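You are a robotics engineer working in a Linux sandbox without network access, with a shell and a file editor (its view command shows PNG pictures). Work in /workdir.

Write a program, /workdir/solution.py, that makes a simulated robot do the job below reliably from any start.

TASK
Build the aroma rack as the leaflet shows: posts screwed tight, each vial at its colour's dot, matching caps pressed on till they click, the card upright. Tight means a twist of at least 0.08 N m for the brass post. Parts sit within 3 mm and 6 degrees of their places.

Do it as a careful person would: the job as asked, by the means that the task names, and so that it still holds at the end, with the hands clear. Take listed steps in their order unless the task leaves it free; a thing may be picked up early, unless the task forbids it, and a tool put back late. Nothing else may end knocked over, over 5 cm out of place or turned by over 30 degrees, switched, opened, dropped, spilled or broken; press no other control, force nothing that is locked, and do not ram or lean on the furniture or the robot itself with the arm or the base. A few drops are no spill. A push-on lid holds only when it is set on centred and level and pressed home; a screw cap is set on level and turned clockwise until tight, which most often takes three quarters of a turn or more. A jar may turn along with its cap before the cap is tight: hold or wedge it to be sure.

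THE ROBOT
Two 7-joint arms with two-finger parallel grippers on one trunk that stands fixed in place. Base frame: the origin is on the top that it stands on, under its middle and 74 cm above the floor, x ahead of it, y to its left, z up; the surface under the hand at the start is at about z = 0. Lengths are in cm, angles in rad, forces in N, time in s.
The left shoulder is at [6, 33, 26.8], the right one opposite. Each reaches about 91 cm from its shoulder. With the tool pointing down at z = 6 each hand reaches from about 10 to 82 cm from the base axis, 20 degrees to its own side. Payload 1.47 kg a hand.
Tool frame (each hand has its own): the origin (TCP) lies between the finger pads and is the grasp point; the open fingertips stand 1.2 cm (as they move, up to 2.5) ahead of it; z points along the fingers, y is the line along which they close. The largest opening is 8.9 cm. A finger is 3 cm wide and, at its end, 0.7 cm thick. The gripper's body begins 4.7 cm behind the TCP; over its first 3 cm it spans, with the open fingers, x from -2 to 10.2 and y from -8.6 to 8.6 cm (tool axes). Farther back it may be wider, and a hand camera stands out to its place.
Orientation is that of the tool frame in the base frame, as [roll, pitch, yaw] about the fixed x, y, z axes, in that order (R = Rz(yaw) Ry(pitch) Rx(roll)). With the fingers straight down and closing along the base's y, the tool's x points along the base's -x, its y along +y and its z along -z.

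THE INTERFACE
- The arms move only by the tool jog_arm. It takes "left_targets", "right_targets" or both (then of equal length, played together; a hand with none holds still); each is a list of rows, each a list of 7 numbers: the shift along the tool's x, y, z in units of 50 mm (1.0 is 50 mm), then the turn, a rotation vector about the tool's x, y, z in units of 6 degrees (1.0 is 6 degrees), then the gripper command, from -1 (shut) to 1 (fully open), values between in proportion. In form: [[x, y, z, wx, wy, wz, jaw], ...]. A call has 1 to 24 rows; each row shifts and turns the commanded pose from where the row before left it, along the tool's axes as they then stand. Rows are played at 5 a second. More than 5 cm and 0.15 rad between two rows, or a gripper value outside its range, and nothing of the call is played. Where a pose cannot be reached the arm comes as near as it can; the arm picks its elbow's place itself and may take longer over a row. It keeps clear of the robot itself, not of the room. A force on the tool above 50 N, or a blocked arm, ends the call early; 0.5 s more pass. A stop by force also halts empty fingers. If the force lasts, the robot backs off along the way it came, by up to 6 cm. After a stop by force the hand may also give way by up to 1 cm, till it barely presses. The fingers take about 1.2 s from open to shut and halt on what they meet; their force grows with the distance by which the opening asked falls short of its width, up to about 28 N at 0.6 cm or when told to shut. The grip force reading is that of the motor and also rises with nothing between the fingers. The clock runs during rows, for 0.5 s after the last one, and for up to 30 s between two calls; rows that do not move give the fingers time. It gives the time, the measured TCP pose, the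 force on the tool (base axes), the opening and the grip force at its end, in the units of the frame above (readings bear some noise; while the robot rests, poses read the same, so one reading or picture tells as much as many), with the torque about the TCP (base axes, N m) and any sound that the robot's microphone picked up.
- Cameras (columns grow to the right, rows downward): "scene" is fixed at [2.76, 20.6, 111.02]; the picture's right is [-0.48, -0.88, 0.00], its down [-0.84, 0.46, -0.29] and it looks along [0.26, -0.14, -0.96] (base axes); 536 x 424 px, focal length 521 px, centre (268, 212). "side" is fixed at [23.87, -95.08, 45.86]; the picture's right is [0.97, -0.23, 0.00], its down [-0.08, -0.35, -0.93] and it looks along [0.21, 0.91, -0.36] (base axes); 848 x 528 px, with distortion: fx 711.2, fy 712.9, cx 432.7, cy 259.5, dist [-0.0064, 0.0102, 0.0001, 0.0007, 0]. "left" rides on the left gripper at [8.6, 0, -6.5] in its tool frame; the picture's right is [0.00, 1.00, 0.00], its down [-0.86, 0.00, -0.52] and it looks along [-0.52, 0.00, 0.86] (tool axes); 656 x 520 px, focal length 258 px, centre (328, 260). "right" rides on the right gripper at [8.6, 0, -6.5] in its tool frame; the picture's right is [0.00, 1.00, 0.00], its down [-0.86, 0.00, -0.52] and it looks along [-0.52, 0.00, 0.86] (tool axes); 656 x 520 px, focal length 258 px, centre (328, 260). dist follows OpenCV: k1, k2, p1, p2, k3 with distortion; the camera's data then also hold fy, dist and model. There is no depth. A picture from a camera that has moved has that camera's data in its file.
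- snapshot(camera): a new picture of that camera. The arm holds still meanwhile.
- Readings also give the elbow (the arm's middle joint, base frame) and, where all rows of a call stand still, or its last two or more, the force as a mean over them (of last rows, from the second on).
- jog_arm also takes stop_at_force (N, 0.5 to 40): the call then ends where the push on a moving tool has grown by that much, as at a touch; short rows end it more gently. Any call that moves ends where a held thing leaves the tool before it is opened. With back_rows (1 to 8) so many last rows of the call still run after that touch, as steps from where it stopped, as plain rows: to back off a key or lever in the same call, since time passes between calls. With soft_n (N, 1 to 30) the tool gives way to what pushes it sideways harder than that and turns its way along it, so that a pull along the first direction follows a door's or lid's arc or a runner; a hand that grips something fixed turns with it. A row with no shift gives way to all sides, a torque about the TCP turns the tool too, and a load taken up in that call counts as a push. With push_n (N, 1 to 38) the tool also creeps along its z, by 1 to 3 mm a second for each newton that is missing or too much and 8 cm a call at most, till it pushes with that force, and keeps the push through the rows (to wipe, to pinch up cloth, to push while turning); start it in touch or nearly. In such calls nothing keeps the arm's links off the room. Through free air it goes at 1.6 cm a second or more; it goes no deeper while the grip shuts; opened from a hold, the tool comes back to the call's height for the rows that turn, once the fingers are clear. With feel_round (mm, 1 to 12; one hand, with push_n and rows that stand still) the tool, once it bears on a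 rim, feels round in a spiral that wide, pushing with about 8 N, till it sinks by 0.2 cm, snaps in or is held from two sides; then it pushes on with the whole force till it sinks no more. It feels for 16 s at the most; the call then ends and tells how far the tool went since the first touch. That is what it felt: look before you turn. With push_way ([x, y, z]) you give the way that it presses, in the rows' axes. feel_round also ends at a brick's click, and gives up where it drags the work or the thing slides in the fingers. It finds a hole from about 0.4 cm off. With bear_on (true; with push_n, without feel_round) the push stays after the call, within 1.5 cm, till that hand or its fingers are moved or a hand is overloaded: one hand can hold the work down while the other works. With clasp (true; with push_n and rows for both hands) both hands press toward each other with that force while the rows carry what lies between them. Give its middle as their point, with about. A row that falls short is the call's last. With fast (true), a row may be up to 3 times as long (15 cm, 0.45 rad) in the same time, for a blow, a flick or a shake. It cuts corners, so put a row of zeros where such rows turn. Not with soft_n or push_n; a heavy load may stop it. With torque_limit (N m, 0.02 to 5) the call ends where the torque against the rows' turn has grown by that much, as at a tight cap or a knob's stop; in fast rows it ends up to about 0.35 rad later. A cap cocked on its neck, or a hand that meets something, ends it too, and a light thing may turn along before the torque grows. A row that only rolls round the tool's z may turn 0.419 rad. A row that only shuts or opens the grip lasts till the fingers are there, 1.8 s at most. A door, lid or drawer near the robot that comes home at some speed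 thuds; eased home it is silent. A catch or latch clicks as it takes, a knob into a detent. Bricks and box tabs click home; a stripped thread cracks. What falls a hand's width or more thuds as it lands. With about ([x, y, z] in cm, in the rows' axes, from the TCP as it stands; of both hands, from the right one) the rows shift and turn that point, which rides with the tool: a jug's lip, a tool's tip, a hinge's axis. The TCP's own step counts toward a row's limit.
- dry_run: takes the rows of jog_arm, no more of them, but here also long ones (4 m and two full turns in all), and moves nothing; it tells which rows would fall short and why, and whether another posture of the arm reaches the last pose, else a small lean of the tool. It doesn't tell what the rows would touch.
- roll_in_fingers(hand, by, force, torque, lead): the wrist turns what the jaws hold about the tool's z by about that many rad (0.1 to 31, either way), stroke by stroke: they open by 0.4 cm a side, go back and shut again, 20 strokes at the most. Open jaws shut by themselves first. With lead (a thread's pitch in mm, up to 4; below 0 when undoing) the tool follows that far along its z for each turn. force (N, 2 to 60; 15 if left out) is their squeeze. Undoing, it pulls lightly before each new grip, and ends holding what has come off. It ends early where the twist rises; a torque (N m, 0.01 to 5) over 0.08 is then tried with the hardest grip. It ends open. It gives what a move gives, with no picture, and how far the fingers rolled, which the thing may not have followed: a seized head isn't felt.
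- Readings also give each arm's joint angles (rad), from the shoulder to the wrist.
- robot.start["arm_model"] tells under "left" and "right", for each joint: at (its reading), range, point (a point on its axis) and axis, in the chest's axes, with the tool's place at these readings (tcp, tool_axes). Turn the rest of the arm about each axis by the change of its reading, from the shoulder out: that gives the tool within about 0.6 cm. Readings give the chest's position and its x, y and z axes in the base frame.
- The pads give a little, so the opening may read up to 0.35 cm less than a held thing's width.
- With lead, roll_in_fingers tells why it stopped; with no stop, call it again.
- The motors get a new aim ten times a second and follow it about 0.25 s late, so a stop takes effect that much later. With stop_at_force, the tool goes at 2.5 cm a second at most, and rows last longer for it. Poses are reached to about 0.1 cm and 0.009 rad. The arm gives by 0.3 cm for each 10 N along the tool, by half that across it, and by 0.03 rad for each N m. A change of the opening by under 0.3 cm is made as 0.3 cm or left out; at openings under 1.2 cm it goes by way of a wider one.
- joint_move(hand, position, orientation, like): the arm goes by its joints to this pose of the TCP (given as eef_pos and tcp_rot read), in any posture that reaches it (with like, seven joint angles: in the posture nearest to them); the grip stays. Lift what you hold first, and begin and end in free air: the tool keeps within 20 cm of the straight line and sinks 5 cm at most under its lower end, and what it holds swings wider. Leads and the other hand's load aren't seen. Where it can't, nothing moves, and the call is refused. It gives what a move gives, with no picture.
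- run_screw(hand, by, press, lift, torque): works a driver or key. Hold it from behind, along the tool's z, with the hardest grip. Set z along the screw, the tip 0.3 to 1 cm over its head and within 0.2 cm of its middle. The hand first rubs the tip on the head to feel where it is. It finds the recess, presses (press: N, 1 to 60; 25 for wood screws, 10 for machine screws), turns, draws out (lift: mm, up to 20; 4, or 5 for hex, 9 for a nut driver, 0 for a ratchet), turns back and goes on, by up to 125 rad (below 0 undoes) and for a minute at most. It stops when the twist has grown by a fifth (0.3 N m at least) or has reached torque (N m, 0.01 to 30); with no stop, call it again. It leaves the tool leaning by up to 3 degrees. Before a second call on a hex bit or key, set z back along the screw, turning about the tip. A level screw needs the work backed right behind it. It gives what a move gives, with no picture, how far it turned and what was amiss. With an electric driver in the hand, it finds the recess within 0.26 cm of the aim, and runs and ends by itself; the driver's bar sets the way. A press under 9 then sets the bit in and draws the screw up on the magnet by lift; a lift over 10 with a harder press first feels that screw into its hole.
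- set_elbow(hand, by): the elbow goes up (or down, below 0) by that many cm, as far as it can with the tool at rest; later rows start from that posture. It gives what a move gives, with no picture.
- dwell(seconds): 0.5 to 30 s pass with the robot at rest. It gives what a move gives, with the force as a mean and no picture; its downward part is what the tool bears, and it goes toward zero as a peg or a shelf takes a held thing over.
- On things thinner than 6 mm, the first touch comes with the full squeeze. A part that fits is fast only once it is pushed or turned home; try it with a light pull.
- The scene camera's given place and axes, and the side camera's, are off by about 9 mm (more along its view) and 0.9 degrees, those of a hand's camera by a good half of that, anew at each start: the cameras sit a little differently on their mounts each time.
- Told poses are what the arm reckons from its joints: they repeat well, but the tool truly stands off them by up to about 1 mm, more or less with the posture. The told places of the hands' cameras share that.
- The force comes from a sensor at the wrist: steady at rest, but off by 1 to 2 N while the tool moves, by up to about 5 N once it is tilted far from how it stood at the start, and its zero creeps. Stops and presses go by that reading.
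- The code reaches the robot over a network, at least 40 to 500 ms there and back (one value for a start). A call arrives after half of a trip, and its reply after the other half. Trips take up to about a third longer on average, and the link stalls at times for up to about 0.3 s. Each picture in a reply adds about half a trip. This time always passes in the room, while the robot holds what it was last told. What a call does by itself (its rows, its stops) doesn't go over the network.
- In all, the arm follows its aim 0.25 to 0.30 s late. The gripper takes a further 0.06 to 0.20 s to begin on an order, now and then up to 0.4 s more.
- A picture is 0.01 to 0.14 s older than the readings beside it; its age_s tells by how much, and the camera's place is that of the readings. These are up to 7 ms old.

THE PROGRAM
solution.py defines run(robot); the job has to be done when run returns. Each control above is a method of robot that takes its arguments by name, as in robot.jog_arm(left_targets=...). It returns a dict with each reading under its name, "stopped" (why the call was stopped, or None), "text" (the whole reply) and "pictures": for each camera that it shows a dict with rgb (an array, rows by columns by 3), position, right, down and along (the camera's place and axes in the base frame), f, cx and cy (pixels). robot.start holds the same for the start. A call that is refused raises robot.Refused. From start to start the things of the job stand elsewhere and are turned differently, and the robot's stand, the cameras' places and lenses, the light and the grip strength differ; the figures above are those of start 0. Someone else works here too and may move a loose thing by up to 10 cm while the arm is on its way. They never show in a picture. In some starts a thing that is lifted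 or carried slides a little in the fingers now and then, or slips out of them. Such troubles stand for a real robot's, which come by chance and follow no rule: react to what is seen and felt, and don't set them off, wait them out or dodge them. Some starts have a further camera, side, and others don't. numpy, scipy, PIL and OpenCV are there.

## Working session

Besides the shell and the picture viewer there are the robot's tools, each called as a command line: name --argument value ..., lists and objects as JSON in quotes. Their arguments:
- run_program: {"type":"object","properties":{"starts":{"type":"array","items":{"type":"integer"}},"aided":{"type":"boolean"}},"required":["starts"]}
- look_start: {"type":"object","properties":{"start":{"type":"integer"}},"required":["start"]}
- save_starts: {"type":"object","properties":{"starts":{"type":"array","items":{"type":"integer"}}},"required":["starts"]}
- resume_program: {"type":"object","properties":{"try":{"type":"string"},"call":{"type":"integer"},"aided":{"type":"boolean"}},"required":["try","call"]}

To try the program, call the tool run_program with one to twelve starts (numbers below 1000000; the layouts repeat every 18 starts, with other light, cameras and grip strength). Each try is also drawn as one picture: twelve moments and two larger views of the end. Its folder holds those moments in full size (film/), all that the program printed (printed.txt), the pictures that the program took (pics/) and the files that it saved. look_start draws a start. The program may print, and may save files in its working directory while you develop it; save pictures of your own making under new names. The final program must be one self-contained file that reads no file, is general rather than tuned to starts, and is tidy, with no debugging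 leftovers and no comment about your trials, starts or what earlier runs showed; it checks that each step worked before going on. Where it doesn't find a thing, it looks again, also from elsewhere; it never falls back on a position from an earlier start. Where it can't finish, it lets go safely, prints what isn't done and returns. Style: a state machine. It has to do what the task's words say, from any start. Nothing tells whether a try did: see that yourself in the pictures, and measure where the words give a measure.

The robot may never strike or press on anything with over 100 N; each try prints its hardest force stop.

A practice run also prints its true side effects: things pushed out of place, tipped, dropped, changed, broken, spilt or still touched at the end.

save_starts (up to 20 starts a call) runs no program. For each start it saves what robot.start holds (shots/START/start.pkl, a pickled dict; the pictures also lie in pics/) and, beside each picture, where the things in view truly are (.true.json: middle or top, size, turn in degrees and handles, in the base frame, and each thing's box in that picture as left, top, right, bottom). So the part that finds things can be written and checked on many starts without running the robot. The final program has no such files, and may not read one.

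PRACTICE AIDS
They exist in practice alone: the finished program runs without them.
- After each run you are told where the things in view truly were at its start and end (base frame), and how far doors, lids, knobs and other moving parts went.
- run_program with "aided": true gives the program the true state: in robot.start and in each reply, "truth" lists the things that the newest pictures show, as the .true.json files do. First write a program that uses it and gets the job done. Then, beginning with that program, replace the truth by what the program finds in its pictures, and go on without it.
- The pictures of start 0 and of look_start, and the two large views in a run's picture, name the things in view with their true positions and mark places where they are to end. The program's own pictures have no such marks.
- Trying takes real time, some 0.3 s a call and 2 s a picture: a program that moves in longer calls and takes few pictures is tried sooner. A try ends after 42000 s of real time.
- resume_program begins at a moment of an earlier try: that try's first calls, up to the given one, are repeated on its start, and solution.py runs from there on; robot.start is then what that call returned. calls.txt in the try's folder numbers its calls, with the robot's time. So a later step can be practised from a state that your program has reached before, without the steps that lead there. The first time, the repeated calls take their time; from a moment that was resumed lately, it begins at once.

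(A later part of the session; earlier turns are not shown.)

```bash
cd /workdir; cat src/z_job.py src/k_fit.py
```

```text
# ---------------------------------------------------------------------------------------------
# The job as a state machine
# ---------------------------------------------------------------------------------------------

TRIES_PER_PART, RECOVERIES = 16, 30


class Job:
    """Each state is a method that gives the next one; a trouble in any of them leads to recover."""

    def __init__(self, robot):
        self.world = World()
        self.body = Body(robot, Planner(robot.start, self.world))
        self.eyes = Eyes(self.body)
        self.hands = Hands(self.body, self.eyes)
        self.fitter = Fitter(self.hands)
        self.part = self.seat = self.carry = self.trouble = self.failed = None
        self.tries, self.hemmed_in = Counter(), []

    def run(self):
        state = self.survey
        while state is not None:
            try:
                state = state()
            except Trouble as trouble:
                note("TROUBLE", state.__name__, trouble)
                self.trouble, self.failed = trouble, state
                state = self.stop if isinstance(trouble, Hopeless) else self.recover

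    def survey(self):
        """Finds the board and the base, calibrates the cameras on the base, then finds all parts."""
        world, eyes = self.world, self.eyes
        world.board, views = None, eyes.survey("right")
        world.board = guess = find_board(views) if views else None
        views += eyes.survey("left")
        world.board = find_board(views) if views else None
        if world.board is None:
            raise Trouble("the work board is not to be seen")
        if guess is None or gap(guess, world.board)[0] > 3:
            views += eyes.survey("left")
        world.place(world.base, find_base(views, world, TopView()))
        if world.base.pose is None:
            raise Trouble("the base is not to be seen")
        eyes.calibrate(views)
        world.board = fit(OUTLINES["board"], world.board, views, doubt_of(0.5, 1e-3, 1e-4, 0.01), WIDE)
        world.dots = dot_colours(world.base.pose, views)
        if world.dots is None:
            raise Trouble("the dots on the base cannot be read")
        for parts in ([world.rail], [world.card], world.vials, world.caps, world.posts):
            eyes.detect(parts, views, fallen=parts is world.posts)
        return self.choose

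    def choose(self):
        """Goes on with the first part in the leaflet's order that is not in its place."""
        world = self.world
        todo = [part for part in world.parts if not part.done]
        unsure = [part for part in world.parts if part.seat is None and (part.pose is None or part.doubted)]
        if not todo and not unsure:
            return self.inspect
        alike = [part for part in todo if part.kind == todo[0].kind]
        self.part = unsure[0] if unsure else min(alike, key=self.hemmed_in.count)
        self.tries[self.part] += 1
        if self.tries[self.part] > TRIES_PER_PART:
            raise Hopeless(f"the {self.part.name} could not be fitted")
        return self.locate if unsure else self.plan

    def locate(self):
        part = self.part
        if part.pose is None or not self.eyes.study(part):
            self.eyes.seek(part)
        part.doubted = False
        return self.choose

    def plan(self):
        part, grips = self.part, self.hands.grips
        if part.kind in PAINTED and is_lying(part.pose) and not self.eyes.study(part):
            return self.choose
        if part is self.world.base:
            self.seat, self.carry = None, grips.base_carry()
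            if self.carry is None:
                part.done = True
                return self.choose
        elif self.world.seat_under(part) is not None:
            self.seat = self.world.seat_under(part)
            self.carry = grips.carry(part, [(0.0, part.pose)], SEAT_GRIPS[part.kind])
            if self.carry is None:
                raise Hopeless(f"the {part.name} cannot be reached in its seat")
            return self.revisit
        else:
            self.seat, self.carry = grips.next_carry(part, self.world.free_seats(part))
            if self.carry is None:
                self.hemmed_in.append(part)
                if self.hemmed_in.count(part) > 1:
                    raise Hopeless(f"the {part.name} cannot be gripped")
                return self.choose
        note("PLAN", part.name, "seat" if self.seat is not None else self.carry.place.frame[:3, 2:].T, self.carry.hand,
             self.carry.cost, self.carry.grip.cost, self.carry.pick.cost, self.carry.pick.rise)
        return self.take

    def take(self):
        self.hands.approach(self.part, self.carry)
        self.hands.lift()
        return self.set_down if self.seat is None else self.insert

    def revisit(self):
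        """Goes back to a part that stands in its seat but is not yet as it should be."""
        note("REVISIT", self.part.name)
        self.hands.approach(self.part, self.carry)
        return self.fastening()

    def fastening(self):
        return {"post": self.screw, "cap": self.press, "card": self.steady}.get(self.part.kind, self.let_go)

    def set_down(self):
        self.hands.set_down(self.carry.place, self.carry.place.frame)
        self.part.done = self.part is self.world.base
        return self.choose

    def insert(self):
        self.fitter.insert(self.seat)
        return self.fastening()

    def screw(self):
        if not self.fitter.screw(self.seat):
            raise Lost(self.part, "does not get tight")
        return self.verify

    def press(self):
        if not self.fitter.press(self.seat):
            raise Lost(self.part, "does not click")
        return self.verify

    def steady(self):
        self.fitter.steady(self.seat)
        return self.verify

    def let_go(self):
        self.hands.release(self.world.base.pose @ self.seat)
        return self.verify

    def verify(self):
        """Looks whether the part has stayed in its seat, now that the fingers are off it."""
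        part, hand = self.part, self.hands.hand
        self.body.back_off(hand)
        views = [self.eyes.snap(hand)]
        seated = self.fitter.sight(self.seat, views[0])
        score, frame = self.fitter.measure(part, self.seat, views)
        note("verify", score, frame[:3, 3] - seated[:3, 3], part=part, frame=frame)
        if score < SURE / 2:
            raise Lost(part, "has not stayed in its seat")
        if part.kind == "card" and self.tries[part] < 5 and abs(self.fitter.lean(self.seat, views)) > 2 * UPRIGHT:
            raise Lost(part, "leans in its slot")
        part.seat, part.done = self.seat, True
        self.world.set_base(self.world.base.pose)
        return self.choose

    def recover(self):
        """Gets the hand out of the way, with a held part put back where it came from."""
        if self.world.dots is None:
            self.tries["survey"] += 1
            return self.survey if self.tries["survey"] < 3 else self.stop
        if isinstance(self.trouble, Lost):
            self.trouble.part.doubted = True
        if self.failed in (self.take, self.revisit):
            self.hands.grips.shun(self.part, self.carry, self.carry.pick)
        elif self.failed in (self.set_down, self.insert) and self.hands.is_holding:
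            self.hands.grips.shun(self.part, self.carry, self.carry.place)
        self.tries["recover"] += 1
        if self.tries["recover"] > RECOVERIES:
            return self.stop
        if self.hands.is_holding:
            return self.put_aside if self.failed == self.put_back else self.put_back
        self.hands.withdraw()
        return self.choose

    def put_back(self):
        self.hands.put_back()
        return self.choose

    def put_aside(self):
        self.hands.put_aside()
        self.hands.withdraw()
        return self.choose

    def inspect(self):
        """Looks the finished rack over from both sides."""
        world, views = self.world, []
        for x in (-10, 6):
            views += self.eyes.look_at(apply(world.base.pose, (x, 0, 9)), views, world.parts, distances=(19, 24))
        if not views or not self.eyes.confirm(world.base, views, SURE / 2):
            raise Lost(world.base, "is not at its place")
        for part in [world.rail, *world.caps, world.card]:
            score, frame = self.fitter.measure(part, part.seat, views)
            note("inspect", part.name, self.eyes.in_view(part, views), score, frame[:3, 3] - part.pose[:3, 3], part=part, frame=frame)
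            if score < SURE / 2 and self.eyes.in_view(part, views) > 0.45:
                part.seat, part.done = None, False
                raise Lost(part, "is no longer in its seat")
        return self.stop

    def stop(self):
        """Lets go of what is held, takes the hands clear and tells what is not done."""
        hands = self.hands
        steps = [lambda: hands.is_holding and hands.put_back(), lambda: hands.is_holding and hands.put_aside(),
                 hands.withdraw, lambda: self.body.park("left"), lambda: self.body.park("right")]
        for step in steps:
            try:
                step()
            except Trouble as trouble:
                print(f"While stopping: {trouble}.")
        missing = [part.name for part in self.world.parts if not part.done]
        print(f"Not done ({self.trouble}): {', '.join(missing)}." if missing else "The aroma rack is built.")


def run(robot):
    Job(robot).run()


# ---------------------------------------------------------------------------------------------
# Fitting parts to the rack
# ---------------------------------------------------------------------------------------------

# How far above its seat a part first meets the rack, and how far above it may come to rest.
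ENTRY = {"post": STUD_HEIGHT, "rail": POST_LENGTH - POST_SHOULDER, "vial": POCKET_DEPTH + POST_SHOULDER + RAIL[2],
         "cap": 1.3, "card": HOLDER[2]}
HOME = {"post": 0.62, "rail": 0.25, "vial": 0.3, "cap": 0.45, "card": 0.3}
ON_POINT, UPRIGHT = 0.96, 1.4 * DEG
TIGHT, THREAD, PRESSES = 0.12, 1.0, (24, 33, 40)


class Fitter:
    """Lowers a held part into its seat on the rack and fastens it there."""

    def __init__(self, hands):
        self.hands, self.body, self.eyes, self.world = hands, hands.body, hands.eyes, hands.world

    def sight(self, seat, view):
        """Where the view shows the seat to be; a cap's seat goes with its vial, which has some play."""
        world, eyes, part = self.world, self.eyes, self.hands.part
        if eyes.in_view(world.base, [view]) > 0.12 and not eyes.confirm(world.base, [view], SURE / 2):
            raise Lost(world.base, "is not at its place")
        frame = world.base.pose @ seat
        if part.kind == "cap":
            score, vial = eyes.refit(world.vials[COLOURS.index(part.colour)], [view])
            aside = (apply(vial, STOPPER[1] * EZ) - frame[:3, 3]) * (1, 1, 0)
            note("vial top", score, aside, part=world.vials[COLOURS.index(part.colour)], frame=vial)
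            frame = shifted(frame, aside) if score > SURE and length(aside) < 0.35 else frame
        return self.hands.matched(frame, self.hands.carry.place.frame)

    def insert(self, seat):
        hands, kind = self.hands, self.hands.part.kind
        frame = self.sight(seat, hands.bring(hands.carry.place))
        over = ENTRY[kind] + (2.0 if kind == "cap" else 0.9)
        self.body.go(hands.hand, shifted(hands.tool_for(frame), over * EZ), stop_at_force=TOUCH)
        frame = self.sight(seat, hands.check_load())
        if kind == "post":
            hands.lower(frame, ENTRY[kind], ON_POINT)
            if self.coax(frame):
                return
            self.body.go(hands.hand, shifted(self.body.aim[hands.hand], 0.9 * EZ), speed=3, stop_at_force=TOUCH)
            frame = self.sight(seat, hands.check_load())
        hands.lower(frame, ENTRY[kind], HOME[kind])

    def coax(self, frame):
        """Works a post that has caught on the point of its stud down onto it; tells whether it went."""
        body, hands, hand = self.body, self.hands, self.hands.hand
        wiggle = [body.row(hand, np.eye(4), flat_pose(0, 0, 0, sense * 0.08)) for sense in [1] * 5 + [-1] * 10 + [1] * 5]
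        for rows, options in 2 * [(wiggle, dict(push_n=7, soft_n=2)), (body.still_rows(hand, 4), dict(push_n=9, feel_round=2))]:
            if hands.height_over(frame) < HOME["post"]:
                break
            body.call("jog_arm", **{hand + "_targets": rows}, **options)
            body.take_aim(hand)
            hands.feel_load()
            note("coax", list(options), hands.height_over(frame), body.force(hand), sound(body))
        return hands.height_over(frame) < HOME["post"]

    def screw(self, seat):
        """Turns the post down its stud; tells whether it came to bear the torque."""
        body, hand = self.body, self.hands.hand
        wrist, tight = body.posture(hand)[6], False
        self.world.place(self.hands.part, self.world.base.pose @ seat)
        body.load[hand] = None
        for _ in range(4):
            reply = body.call("roll_in_fingers", hand=hand, by=20.0, force=15, torque=TIGHT, lead=THREAD)
            note("roll", sound(body), self.body.tool(hand)[:3, 3] - body.aim[hand][:3, 3])
            tight = "torque" in (reply["stopped"] or "")
            if tight:
                break
        body.take_aim(hand)
        self.hands.release(self.world.base.pose @ seat)
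        back = (wrist - body.posture(hand)[6]) * body.planner.arms[hand].wrist_sense
        body.go(hand, *[body.aim[hand] @ flat_pose(0, 0, 0, back * step / 4) for step in (1, 2, 3, 4)])
        return tight

    def press(self, seat):
        """Lets go of the cap on its vial and presses it with the shut fingertips; tells whether it clicked."""
        body, hands, hand = self.body, self.hands, self.hands.hand
        cap = hands.held_pose() if hands.is_holding else hands.part.pose
        hands.release(cap)
        top = pose(apply(cap, (CAP_HEIGHT + reach_of_tips(0.0)) * EZ), body.aim[hand][:3, :3])
        body.go(hand, shifted(body.aim[hand], (CAP_HEIGHT + 0.6) * EZ), speed=4, settle=0)
        body.set_jaw(hand, 0.0)
        body.go(hand, shifted(top, 0.5 * EZ), speed=4)
        for force in PRESSES:
            if self.has_clicked():
                break
            body.move(hand, shifted(top, -1.8 * EZ), speed=1.0, stop_at_force=force)
            note("press", force, body.tool(hand)[:3, 3] - top[:3, 3], body.force(hand), sound(body))
        return self.has_clicked()

    def has_clicked(self):
        return any(word in sound for sound in self.body.heard for word in ("snap", "click"))

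    def steady(self, seat):
        """Lets go of the card in its slot and rights it between the barely open fingers while it leans."""
        body, hands, hand = self.body, self.hands, self.hands.hand
        frame = hands.matched(self.world.base.pose @ seat, hands.carry.place.frame)
        if not hands.is_holding:
            body.go(hand, frame @ hands.carry.grip.tool, speed=2, stop_at_force=TOUCH)
        hands.release(frame)
        for attempt in range(9):
            body.rest()
            lean = self.lean(seat, [self.eyes.snap(hand)])
            if abs(lean) < UPRIGHT:
                return
            if attempt:
                body.go(hand, shifted(body.aim[hand], math.copysign(0.06, lean) * frame[:3, 1]), speed=1)
            body.set_jaw(hand, CARD[1] + 0.06)
            note("guided", body.opening(hand))
            body.rest(1.0)
            body.set_jaw(hand, hands.carry.grip.opening)

    def lean(self, seat, views):
        """By what angle about its lower edge the card leans in the slot."""
        card, frame = self.world.card, self.world.base.pose @ seat
        hiders, doubt = self.world.things([card]), np.array([0.15, 0.03, 0.02, 0.05, 0.003, 0.01])
        fits = [fit(OUTLINES["card"], frame @ pose(rotation=turn(EX * angle * DEG)), views, doubt, NEAR, frame, hiders)
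                for angle in symmetric(0, 2.5, 5)]
        best = max(fits, key=lambda found: merit(card, found, views, hiders))
        note("lean", turn_vector(frame[:3, :3].T @ best[:3, :3])[0] / DEG, merit(card, best, views, hiders), part=card, frame=best)
        return turn_vector(frame[:3, :3].T @ best[:3, :3])[0]

    def measure(self, part, seat, views):
        """Fits a part that should be in its seat, free to stand higher: how well that holds, and its pose."""
        frame, hiders = self.world.base.pose @ seat, self.world.things([part])
        fits = [fit(OUTLINES[part.kind], shifted(frame, rise * EZ), views, doubt_of(0.03, 0.2, 0.004, 0.003), hiders=hiders)
                for rise in (0.0, 0.5, 1.0)]
        merits = [merit(part, found, views, hiders) - 0.08 * (found[2, 3] - frame[2, 3]) for found in fits]
        return max(merits), fits[int(np.argmax(merits))]
```

```bash
cd /workdir; cat src/i_grip.py src/j_hands.py
```

```text
# ---------------------------------------------------------------------------------------------
# Choosing grips
# ---------------------------------------------------------------------------------------------

WIDTHS = {"base": BASE[1], "rail": RAIL[1], "card": CARD[1], "post": 2 * POST_RADIUS, "vial": 2 * VIAL_RADIUS,
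          "cap": 2 * CAP_RADIUS}
PAD_HALF, PAD_LENGTH = 1.5, 3.0

Grip = namedtuple("Grip", "cost tool width opening")
Way = namedtuple("Way", "cost frame tool rise posture")
Carry = namedtuple("Carry", "cost hand grip pick place")


def with_plays(cost, tips, rotation, width):
    """A grip with the fingertips' middle at tips: approached wide open, and barely open for tight places."""
    tool = pose(tips - rotation[:, 2] * reach_of_tips(width), rotation)
    return [Grip(cost + extra, tool, width, min(OPEN, width + 2 * play)) for play, extra in ((0.8, 0.0), (0.3, 0.9))]


def end_grips(kind, lowest, pitches, short=0.0):
    """Grips from above the upper end of a round part, down to that height and so far short of its axis."""
    grips = []
    for pitch in pitches:
        rotation, lean = tool_down(0, pitch * DEG), abs(math.sin(pitch * DEG))
        tips = EZ * (lowest + PAD_HALF * lean) + EX * np.sign(rotation[0, 2]) * (1.3 * lean - short)
        grips += with_plays(abs(pitch) / 20 + 2 * short, tips, rotation, WIDTHS[kind])
    return grips


def side_grips(kind, heights, pitches, best_pitch):
    """Grips across a round part, centred at the heights, no deeper than they can be while it lies."""
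    grips, axis = [], np.outer(np.arange(-4, 4, 0.05), EZ)
    for (rank, height), pitch, less in itertools.product(enumerate(heights), pitches, (0.0, 0.22)):
        for rotation in (tool_down(0, pitch * DEG), tool_down(0, -pitch * DEG)):
            depth = min(1.0, WIDTHS[kind] / 2 - 0.16) - less - PAD_HALF * abs(math.cos(pitch * DEG))
            tips = EX * np.sign(rotation[0, 2]) * depth
            local = (axis - tips) @ rotation
            held = axis[(np.abs(local[:, 0]) < PAD_HALF) & (local[:, 2] < 0) & (local[:, 2] > -PAD_LENGTH)]
            cost = 0.3 * rank + abs(pitch - best_pitch) / 25 + 5 * less
            grips += with_plays(cost, tips + height * EZ - held.mean(0), rotation, WIDTHS[kind])
    return grips


def lengthwise_grips(kind):
    """Grips on both ends of a round part that lies; they serve where its sides cannot be reached."""
    grips = []
    for (shift, depth, cost), sense in itertools.product(((0, 0.6, 1.5), (1.0, 0.45, 2), (-1.0, 0.45, 2)), (1, -1)):
        rotation = np.column_stack([sense * EY, sense * EZ, EX])
        grips += with_plays(cost, np.array([depth, shift, HEIGHTS[kind] / 2]), rotation, HEIGHTS[kind])
    return grips if HEIGHTS[kind] < OPEN - 1 else []


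def flat_grips(kind, lowest, offsets, pitches):
    """Grips from above across the width of the base, the rail or the card."""
    grips = []
    for (rank, x), pitch, yaw in itertools.product(enumerate(offsets), pitches, (0, math.pi)):
        tips = np.array([x, 0, lowest + PAD_HALF * abs(math.sin(pitch * DEG))])
        grips += with_plays(abs(pitch) / 20 + 0.3 * rank, tips, tool_down(yaw, pitch * DEG), WIDTHS[kind])
    return grips


def symmetries(kind, angles=range(0, 360, 15)):
    angles = angles if kind in PAINTED else (0, 180) if kind == "rail" else (0,)
    return np.array([flat_pose(0, 0, 0, angle * DEG) for angle in angles])


def spun_level(frame):
    """The pose of a round part that lies, turned about its axis so that its y is level."""
    across = unit(np.cross(EZ, frame[:3, 2]))
    return pose(frame[:3, 3], np.column_stack([np.cross(across, frame[:3, 2]), across, frame[:3, 2]]))


def symmetric(*angles):
    return [sign * angle for angle in angles for sign in ((1, -1) if angle else (1,))]


# Grips with which a part goes into its seat, and for round parts those to stand it up or lay it down.
SEAT_GRIPS = {
    "base": flat_grips("base", 0.4, (1, 3, -1, 5), symmetric(0, 15, 30)),
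    "rail": flat_grips("rail", 0.16, symmetric(0, 2.2, 4.4, 6.6), (0,)),
    "card": flat_grips("card", 6.6, (0,), symmetric(0, 15, 30)),
    "post": end_grips("post", 1.7, (0,)),
    "vial": end_grips("vial", 7.0, symmetric(0, 15, 30)),
    "cap": end_grips("cap", 0.25, (0,))}
STAND_GRIPS = {
    "post": end_grips("post", 1.7, symmetric(0, 15, 30, 45)) + side_grips("post", (3.2, 2.4), (65, 50, 78), 65),
    "vial": end_grips("vial", 6.0, symmetric(0, 15, 30, 45)) + side_grips("vial", (6.0, 7.0, 5.0, 7.8), (65, 50, 78), 65),
    "cap": end_grips("cap", 0.25, symmetric(0, 15, 30, 45, 60)) + side_grips("cap", (1.0,), (50, 40, 62), 50)
    + end_grips("cap", 0.2, symmetric(2, 12, 22, 32), 0.9)}
LAY_GRIPS = {kind: side_grips(kind, heights, (90, 75, 105, 60, 120, 45, 135), 90) + lengthwise_grips(kind)
             for kind, heights in (("post", (2.2, 3.3, 1.0)), ("vial", (4.6, 3.6, 5.6, 2.6, 6.6, 1.6, 7.6)), ("cap", (0.85,)))}
DETOUR = 2.5


class GripPlanner:
    """Finds a hand and a grip with which a part can be both taken and set where it has to go."""

    def __init__(self, planner):
        self.planner, self.world = planner, planner.world
        self.avoid, self.failures = [], Counter()

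    def shun(self, part, carry, way):
        """Makes a way that has failed, and the hand that tried it, dearer for later plans."""
        self.avoid.append(way.tool)
        self.failures[part, carry.hand] += 1

    def rise(self, part, frame):
        """How far over this pose the hand, with the part or without, is clear of the things around."""
        middle = middle_of(part, frame)
        around = {"base": 22, "rail": 17}.get(part.kind, 9)
        tops = [solid.frame[2, 3] + solid.extent[2] for solid in self.world.things([part])
                if solid.distance(np.array([*middle[:2], solid.frame[2, 3]])) < around]
        return max([6.0] + [top + 2.8 - min(frame[2, 3], middle[2]) for top in tops])

    def squeeze(self, part, tools, grip, least=0.14):
        """What it costs that the hand comes near things on its way down to the tools; inf if too near."""
        costs = 5 * np.abs(tools[:, 2, 1])
        costs[(np.abs(tools[:, 2, 1]) > 0.4) | (tools[:, 2, 2] > -0.15)] = np.inf
        for failed in self.avoid:
            costs += 1.5 * (np.abs(tools - failed)[:, :3].max(1) < (0.3, 0.3, 0.3, 0.6)).all(1)
        for width, heights in ((grip.width, (0,)), (grip.opening, (0,)), (grip.opening, (0, 1, 2.2, 3.5, 5, 7))):
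            todo = np.flatnonzero(costs < np.inf)
            if len(todo):
                line = np.stack([shifted(tools[todo], height * EZ) for height in heights], 1)
                ground, others = (gaps.min(1) for gaps in self.planner.hand_gaps(line, width, [part]))
                costs[todo] += np.where((ground > least - 0.06) & (others > least), 2 * np.maximum(0, 0.7 - others) ** 2, np.inf)
        return costs

    def open_ways(self, part, places, grip, facing=None):
        """The ways down to the places, given as (cost, pose), on which the hand has room."""
        ways = []
        for cost, frame in places:
            if part.kind in PAINTED and is_lying(frame):
                frames = spun_level(frame) @ symmetries(part.kind, np.add.outer((0, 180), (0, 7, -7, 15, -15)).ravel())
            else:
                frames = frame @ symmetries(part.kind)
            tools, rise = frames @ grip.tool, self.rise(part, frame)
            costs = cost + self.squeeze(part, tools, grip)
            if facing is not None:
                costs += 0.1 * np.clip(((tools[:, :3, 3] - facing) * tools[:, :3, 0])[:, :2].sum(1), 0, 12)
            ways += [Way(*way, rise, None) for way in zip(costs, frames, tools) if way[0] < np.inf]
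        return sorted(ways, key=lambda way: way.cost)[:60]

    def best_way(self, hand, ways, opening):
        lines = np.array([[shifted(way.tool, share * way.rise * EZ) for share in (1, 0.5, 0)] for way in ways])
        postures, costs = self.planner.postures(hand, lines, opening)
        costs += [way.cost for way in ways]
        best = int(np.argmin(costs))
        return ways[best]._replace(cost=costs[best], posture=postures[best])

    def carry(self, part, goals, grips, facing=None):
        """The cheapest carry of the part to one of the goals, given as (cost, pose); None if there is none."""
        best = None
        for grip in sorted(grips, key=lambda grip: grip.cost):
            if best is not None and best.cost < grip.cost + 0.6:
                break
            picks = self.open_ways(part, [(0.0, part.pose)], grip)
            places = self.open_ways(part, goals, grip, facing) if picks else []
            for hand in HANDS if places else ():
                pick = self.best_way(hand, picks, grip.opening)
                if pick.cost < np.inf:
                    place = self.best_way(hand, places, grip.opening)
                    cost = grip.cost + pick.cost + place.cost + 0.5 * self.failures[part, hand]
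                    if cost < (np.inf if best is None else best.cost):
                        best = Carry(cost, hand, grip, pick, place)
        return best

    def room_for(self, part, frames, margin):
        """The gap, up to the margin, that the part would have to other things at each of the poses."""
        return clearance(self.world.things([part]) + self.world.frame + self.world.room(),
                         place_spheres(frames, COVERS[part.kind]), margin)

    def stands(self, part, near, count=3):
        """Free places on the board, as (cost, pose), to stand a round part on; close to the point is cheap."""
        world = self.world
        frames = world.board @ np.array([flat_pose(x, y, BOARD_TOP) for x in range(-12, 13, 2) for y in range(-34, 35, 2)])
        points = frames[:, :3, 3]
        costs = 0.01 * np.linalg.norm(points - near, axis=1) + 0.4 * (6 - self.room_for(part, frames, 6.0))
        costs += 0.03 * np.abs(points[:, 0] - 35) + 0.02 * np.maximum(0, np.abs(points[:, 1]) - 20)
        chosen = []
        for index in np.argsort(costs):
            if len(chosen) < count and all(length(points[index] - points[other]) > 7 for other in chosen):
                chosen.append(index)
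        return [(costs[index] - costs.min(), frames[index]) for index in chosen]

    def couches(self, part, near):
        """Free places, as (cost, pose), to lay a round part down on."""
        radius, half = PAINTED[part.kind][0], HEIGHTS[part.kind] / 2
        return [(cost, axis_pose(frame[:3, 3] + radius * EZ - half * level(yaw), level(yaw)))
                for cost, frame in self.stands(part, near, 2) for yaw in np.arange(0, 360, 45) * DEG]

    def bed_costs(self, frames):
        """How ill each pose suits the base: it has to lie wholly on the board, clear of things and in easy reach."""
        corners = place_spheres(frames, sphere_grid((-19, 19), (-3.9, 3.9), (0,), 0))[..., :3]
        gaps, rows = self.room_for(self.world.base, frames, 4.0), frames @ (ROW_X, 0, 0, 1)
        swept = place_spheres(frames, sphere_grid((ROW_X - PIN_HOLE_X, ROW_X + PIN_HOLE_X), (ROW_Y,), (9.5,), 5.5))
        gaps = np.minimum(gaps, 4 * clearance(self.world.things([self.world.base]) + self.world.frame, swept, 1.0))
        costs = 0.5 * (4 - gaps) + 0.12 * np.abs(rows[:, 0] - 30) + 0.03 * np.abs(rows[:, 1]) + np.abs(frames[:, 0, 0])
        return np.where(self.world.on_board(corners, 0.3).all(1) & (gaps > 0.8), costs, np.inf)

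    def beds(self, count=6):
        """The best places for the base, as (cost, pose)."""
        world = self.world
        yaw = math.copysign(math.pi / 2, heading((inverse(world.board) @ world.base.pose)[:3, 0]))
        frames = world.board @ np.array([flat_pose(x, y, BOARD_TOP, yaw + skew * DEG) for x in range(-11, 11)
                                         for y in range(-12, 13, 2) for skew in symmetric(0, 10, 20)])
        costs = self.bed_costs(frames)
        return [(costs[index], frames[index]) for index in np.argsort(costs)[:count] if costs[index] < np.inf]

    def base_carry(self):
        """A carry that puts the base flat on the board in easy reach; None if it lies well enough."""
        base, beds = self.world.base, self.beds()
        here = self.bed_costs(base.pose[None])[0] if tilt(base.pose) < 0.7 * DEG else np.inf
        if not beds or here < beds[0][0] + 1.0:
            return None
        carry = self.carry(base, beds, SEAT_GRIPS["base"])
        if carry is None and here == np.inf:
            raise Hopeless("the base cannot be gripped")
        return carry

    def next_carry(self, part, seats):
        """The next carry on the part's way to a seat: that seat, or None for a place in between, and the carry."""
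        base, kind, options = self.world.base.pose, part.kind, []
        if part.pose[2, 2] > 0.7:
            for seat in seats:
                carry = self.carry(part, [(0.0, base @ seat)], SEAT_GRIPS[kind], apply(base, (ROW_X, 0, 0)))
                options += [(carry.cost, seat, carry)] if carry else []
        detour = DETOUR if options else 0.0
        if kind in PAINTED:
            near = (part.pose[:3, 3] + apply(base, seats[0][:3, 3])) / 2
            for goals, grips in ((self.stands, STAND_GRIPS), (self.couches, LAY_GRIPS)):
                if all(option[0] > detour + 0.5 for option in options):
                    carry = self.carry(part, goals(part, near), grips[kind])
                    options += [(carry.cost + detour, None, carry)] if carry else []
                detour += DETOUR
        return min(options, key=lambda option: option[0], default=(0, None, None))[1:]


# ---------------------------------------------------------------------------------------------
# Taking and setting down
# ---------------------------------------------------------------------------------------------

TOUCH = 5.0
# How far a held part may have moved: as the fingers shut, while they hold it, and once it has slid.
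# The axes are those of the finger pads, with z downward.
SHUT_DOUBT = np.array([0.03, 0.03, 0.003, 0.003, 0.003, 0.003])
HELD_DOUBT = np.array([0.003, 0.003, 0.05, 0.001, 0.003, 0.001])
SLID_DOUBT = np.array([0.02, 0.003, 0.15, 0.001, 0.05, 0.001])
SLIDES = [(0.35, 0), (0.8, 0), (1.3, 0)] + [(0.2, swing * DEG) for swing in symmetric(6, 14, 24)]
# The offsets at which a part that has caught on a rim is lowered again, along and across the pads.
FEELERS = 0.1 * np.array([(0, 0), (1, 0), (-1, 0), (0, 1), (0, -1), (2, 0), (-2, 0), (0, 2), (0, -2)])
HOLDER_DEPTHS = {"post": RING_HEIGHT, "vial": CUP_HEIGHT, "card": CARD_STAND[2]}


class Hands:
    """Takes a part, carries it and sets it down, looking and feeling at each step."""

    def __init__(self, body, eyes):
        self.body, self.eyes, self.world = body, eyes, eyes.world
        self.grips = GripPlanner(body.planner)
        self.part = self.carry = self.hand = self.origin = self.width = self.score = None

    @property
    def is_holding(self):
        return self.hand is not None and self.body.load[self.hand] is not None

    def matched(self, frame, like):
        """The part's pose, turned about its own symmetry to be nearest to the other pose."""
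        if self.part.kind in PAINTED:
            return pose(frame[:3, 3], align(like[:3, 2], frame[:3, 2]) @ like[:3, :3])
        return min(frame @ symmetries(self.part.kind), key=lambda option: gap(option, like)[1])

    def tool_for(self, frame):
        return frame @ inverse(self.body.load[self.hand][1])

    def held_pose(self):
        return self.body.tool(self.hand) @ self.body.load[self.hand][1]

    def height_over(self, frame):
        return self.held_pose()[2, 3] - frame[2, 3]

    def approach(self, part, carry):
        """Brings the open fingers down around the part, having looked again where it is."""
        body, eyes, hand, grip, way = self.body, self.eyes, carry.hand, carry.grip, carry.pick
        self.part, self.carry, self.hand = part, carry, hand
        body.reach(hand, shifted(way.tool, way.rise * EZ), way.posture)
        body.set_jaw(hand, OPEN)
        views = [eyes.snap(hand)]
        eyes.review(views, [part])
        if not eyes.confirm(part, views, SURE / 2 if part.kind in PAINTED else SURE):
            raise Lost(part, "is not at its place")
        tool = self.matched(part.pose, way.frame) @ grip.tool
        if self.grips.squeeze(part, tool[None], grip, 0.04)[0] == np.inf:
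            raise Trouble(f"the {part.name} needs another grip")
        body.jaw[hand] = grip.opening
        body.go(hand, shifted(tool, way.rise * EZ), speed=6, settle=5)
        body.retreat[hand] = body.aim[hand]
        if not body.move(hand, tool, stop_at_force=TOUCH):
            note("touched", body.tool(hand)[:3, 3] - tool[:3, 3], sound(body))
            if not body.reading["stopped"] or gap(body.tool(hand), tool)[0] > 0.25:
                raise Lost(part, "could not be reached")
            body.go(hand, shifted(body.aim[hand], 0.08 * EZ))
        close = [eyes.snap(hand)]
        if eyes.in_view(part, close) > 0.25:
            if eyes.refit(part, close)[0] < SURE / 3 or not eyes.confirm(part, views + close, SURE / 2):
                raise Lost(part, "has left its place")
        self.origin = self.matched(part.pose, way.frame)
        aside = (self.origin @ grip.tool - body.tool(hand))[:3, 3] * (1, 1, 0)
        if length(aside) > 0.05:
            body.go(hand, shifted(body.aim[hand], aside), stop_at_force=TOUCH)
        body.heard = []

    def lift(self):
        """Shuts the fingers on the part and raises it clear of the things around."""
        body, part, hand, grip = self.body, self.part, self.hand, self.carry.grip
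        self.width = body.set_jaw(hand, 0.0)
        note("grip", self.width, body.reading[hand + "_grip_force"], body.force(hand))
        if not -min(0.45, grip.width / 2) < self.width - grip.width < 0.25:
            raise Lost(part, "is not between the fingers")
        body.load[hand], self.score = (part, inverse(body.tool(hand)) @ self.origin), 0.0
        self.check_load(SHUT_DOUBT)
        body.go(hand, shifted(body.aim[hand], 2.5 * EZ), speed=4, settle=0)
        body.back_off(hand)
        self.check_load()

    def feel_load(self):
        if self.body.opening(self.hand) < self.width - min(0.4, self.width / 2):
            self.part.last, self.part.pose = middle_of(self.part, self.held_pose()), None
            self.body.load[self.hand] = None
            raise Lost(self.part, "has slipped out of the fingers")

    def check_load(self, doubt=HELD_DOUBT):
        """Makes sure that the part is still held, and finds how it sits in the fingers; gives the view."""
        self.feel_load()
        part, in_hand = self.body.load[self.hand]
        view, hiders = self.eyes.snap(self.hand), self.world.things([part])
        across = view.tool[:3, 1]
        along = unit(np.cross(EZ, across))
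        pinch = pose(apply(view.tool, 1.5 * EZ), np.column_stack([along, across, np.cross(along, across)]))

        def fitted(slide, swing, leeway):
            start = pinch @ pose(slide * EZ, turn(swing * EY)) @ inverse(pinch) @ view.tool @ in_hand
            frame = fit(OUTLINES[part.kind], start, [view], leeway, NEAR, pinch, hiders)
            return merit(part, frame, [view], hiders), frame

        score, frame = fitted(0, 0, doubt)
        if score < min(0.55, self.score - 0.1):
            best = max((fitted(*slide, SLID_DOUBT) for slide in SLIDES), key=lambda option: option[0])
            score, frame = best if best[0] > score + 0.18 else (score, frame)
        found = inverse(view.tool) @ frame
        note("in hand", score, found[:3, 3] - in_hand[:3, 3],
             turn_vector(found[:3, :3] @ in_hand[:3, :3].T) / DEG, self.body.opening(self.hand), part=part, frame=frame)
        self.body.load[self.hand], part.pose, self.score = (part, found), frame, score
        return view

    def bring(self, way):
        """Carries the part to the top of the way down and gives a view from there."""
        body, hand = self.body, self.hand
        body.reach(hand, shifted(way.tool, way.rise * EZ), way.posture)
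        body.rest()
        body.retreat[hand] = body.aim[hand]
        return self.check_load()

    def lower(self, frame, entry, home):
        """Lowers the part from over a rim that is entry above the pose until it bears less than home above it."""
        body, hand = self.body, self.hand
        across = unit(body.tool(hand)[:3, 1] * (1, 1, 0))
        for x, y in FEELERS if entry else FEELERS[:1]:
            goal = shifted(self.tool_for(frame), x * np.cross(EZ, across) + y * across)
            if body.move(hand, shifted(goal, (entry + 0.5) * EZ), speed=3, stop_at_force=TOUCH):
                body.move(hand, shifted(goal, -0.6 * EZ), speed=1.5, stop_at_force=TOUCH)
            self.feel_load()
            note("lowered", (x, y), body.tool(hand)[:3, 3] - goal[:3, 3], body.force(hand), sound(body))
            if self.height_over(frame) > home:
                self.check_load()
            if self.height_over(frame) < home:
                return
            body.go(hand, shifted(body.aim[hand], max(0.3, entry + 0.6 - self.height_over(frame)) * EZ), speed=3)
        raise Trouble(f"the {self.part.name} does not go down to its place")

    def release(self, frame):
        self.body.set_jaw(self.hand, self.carry.grip.opening)
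        self.body.load[self.hand] = None
        self.body.take_aim(self.hand)
        self.world.place(self.part, frame)

    def set_down(self, way, frame, entry=0.0):
        """Carries the held part to a free place, lowers it until it bears and lets go."""
        hand, part = self.hand, self.part
        self.eyes.review([self.bring(way)], [part])
        self.lower(frame, entry, 0.8)
        self.release(frame)
        self.body.back_off(hand)
        if not self.eyes.confirm(part, [self.eyes.snap(hand)], SURE / 2):
            raise Lost(part, "did not stay where it was set")

    def put_back(self):
        """Sets the held part down where it was taken from."""
        self.feel_load()
        entry = 0.0 if is_lying(self.origin) else HOLDER_DEPTHS.get(self.part.kind, 0.0)
        self.set_down(self.carry.pick, self.origin, entry)

    def put_aside(self):
        """Lowers the held part where the hand is until it bears on something, and lets go."""
        body, hand = self.body, self.hand
        if body.retreat[hand] is None:
            body.retreat[hand] = body.aim[hand]
        body.move(hand, shifted(body.aim[hand], -self.held_pose()[2, 3] * EZ), stop_at_force=TOUCH)
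        self.release(self.held_pose())
        self.part.doubted = True

    def withdraw(self):
        """Opens an empty hand that is down among the things and lifts it clear."""
        if self.hand is not None and self.body.retreat[self.hand] is not None:
            self.body.set_jaw(self.hand, self.carry.grip.opening)
            self.body.back_off(self.hand)
```

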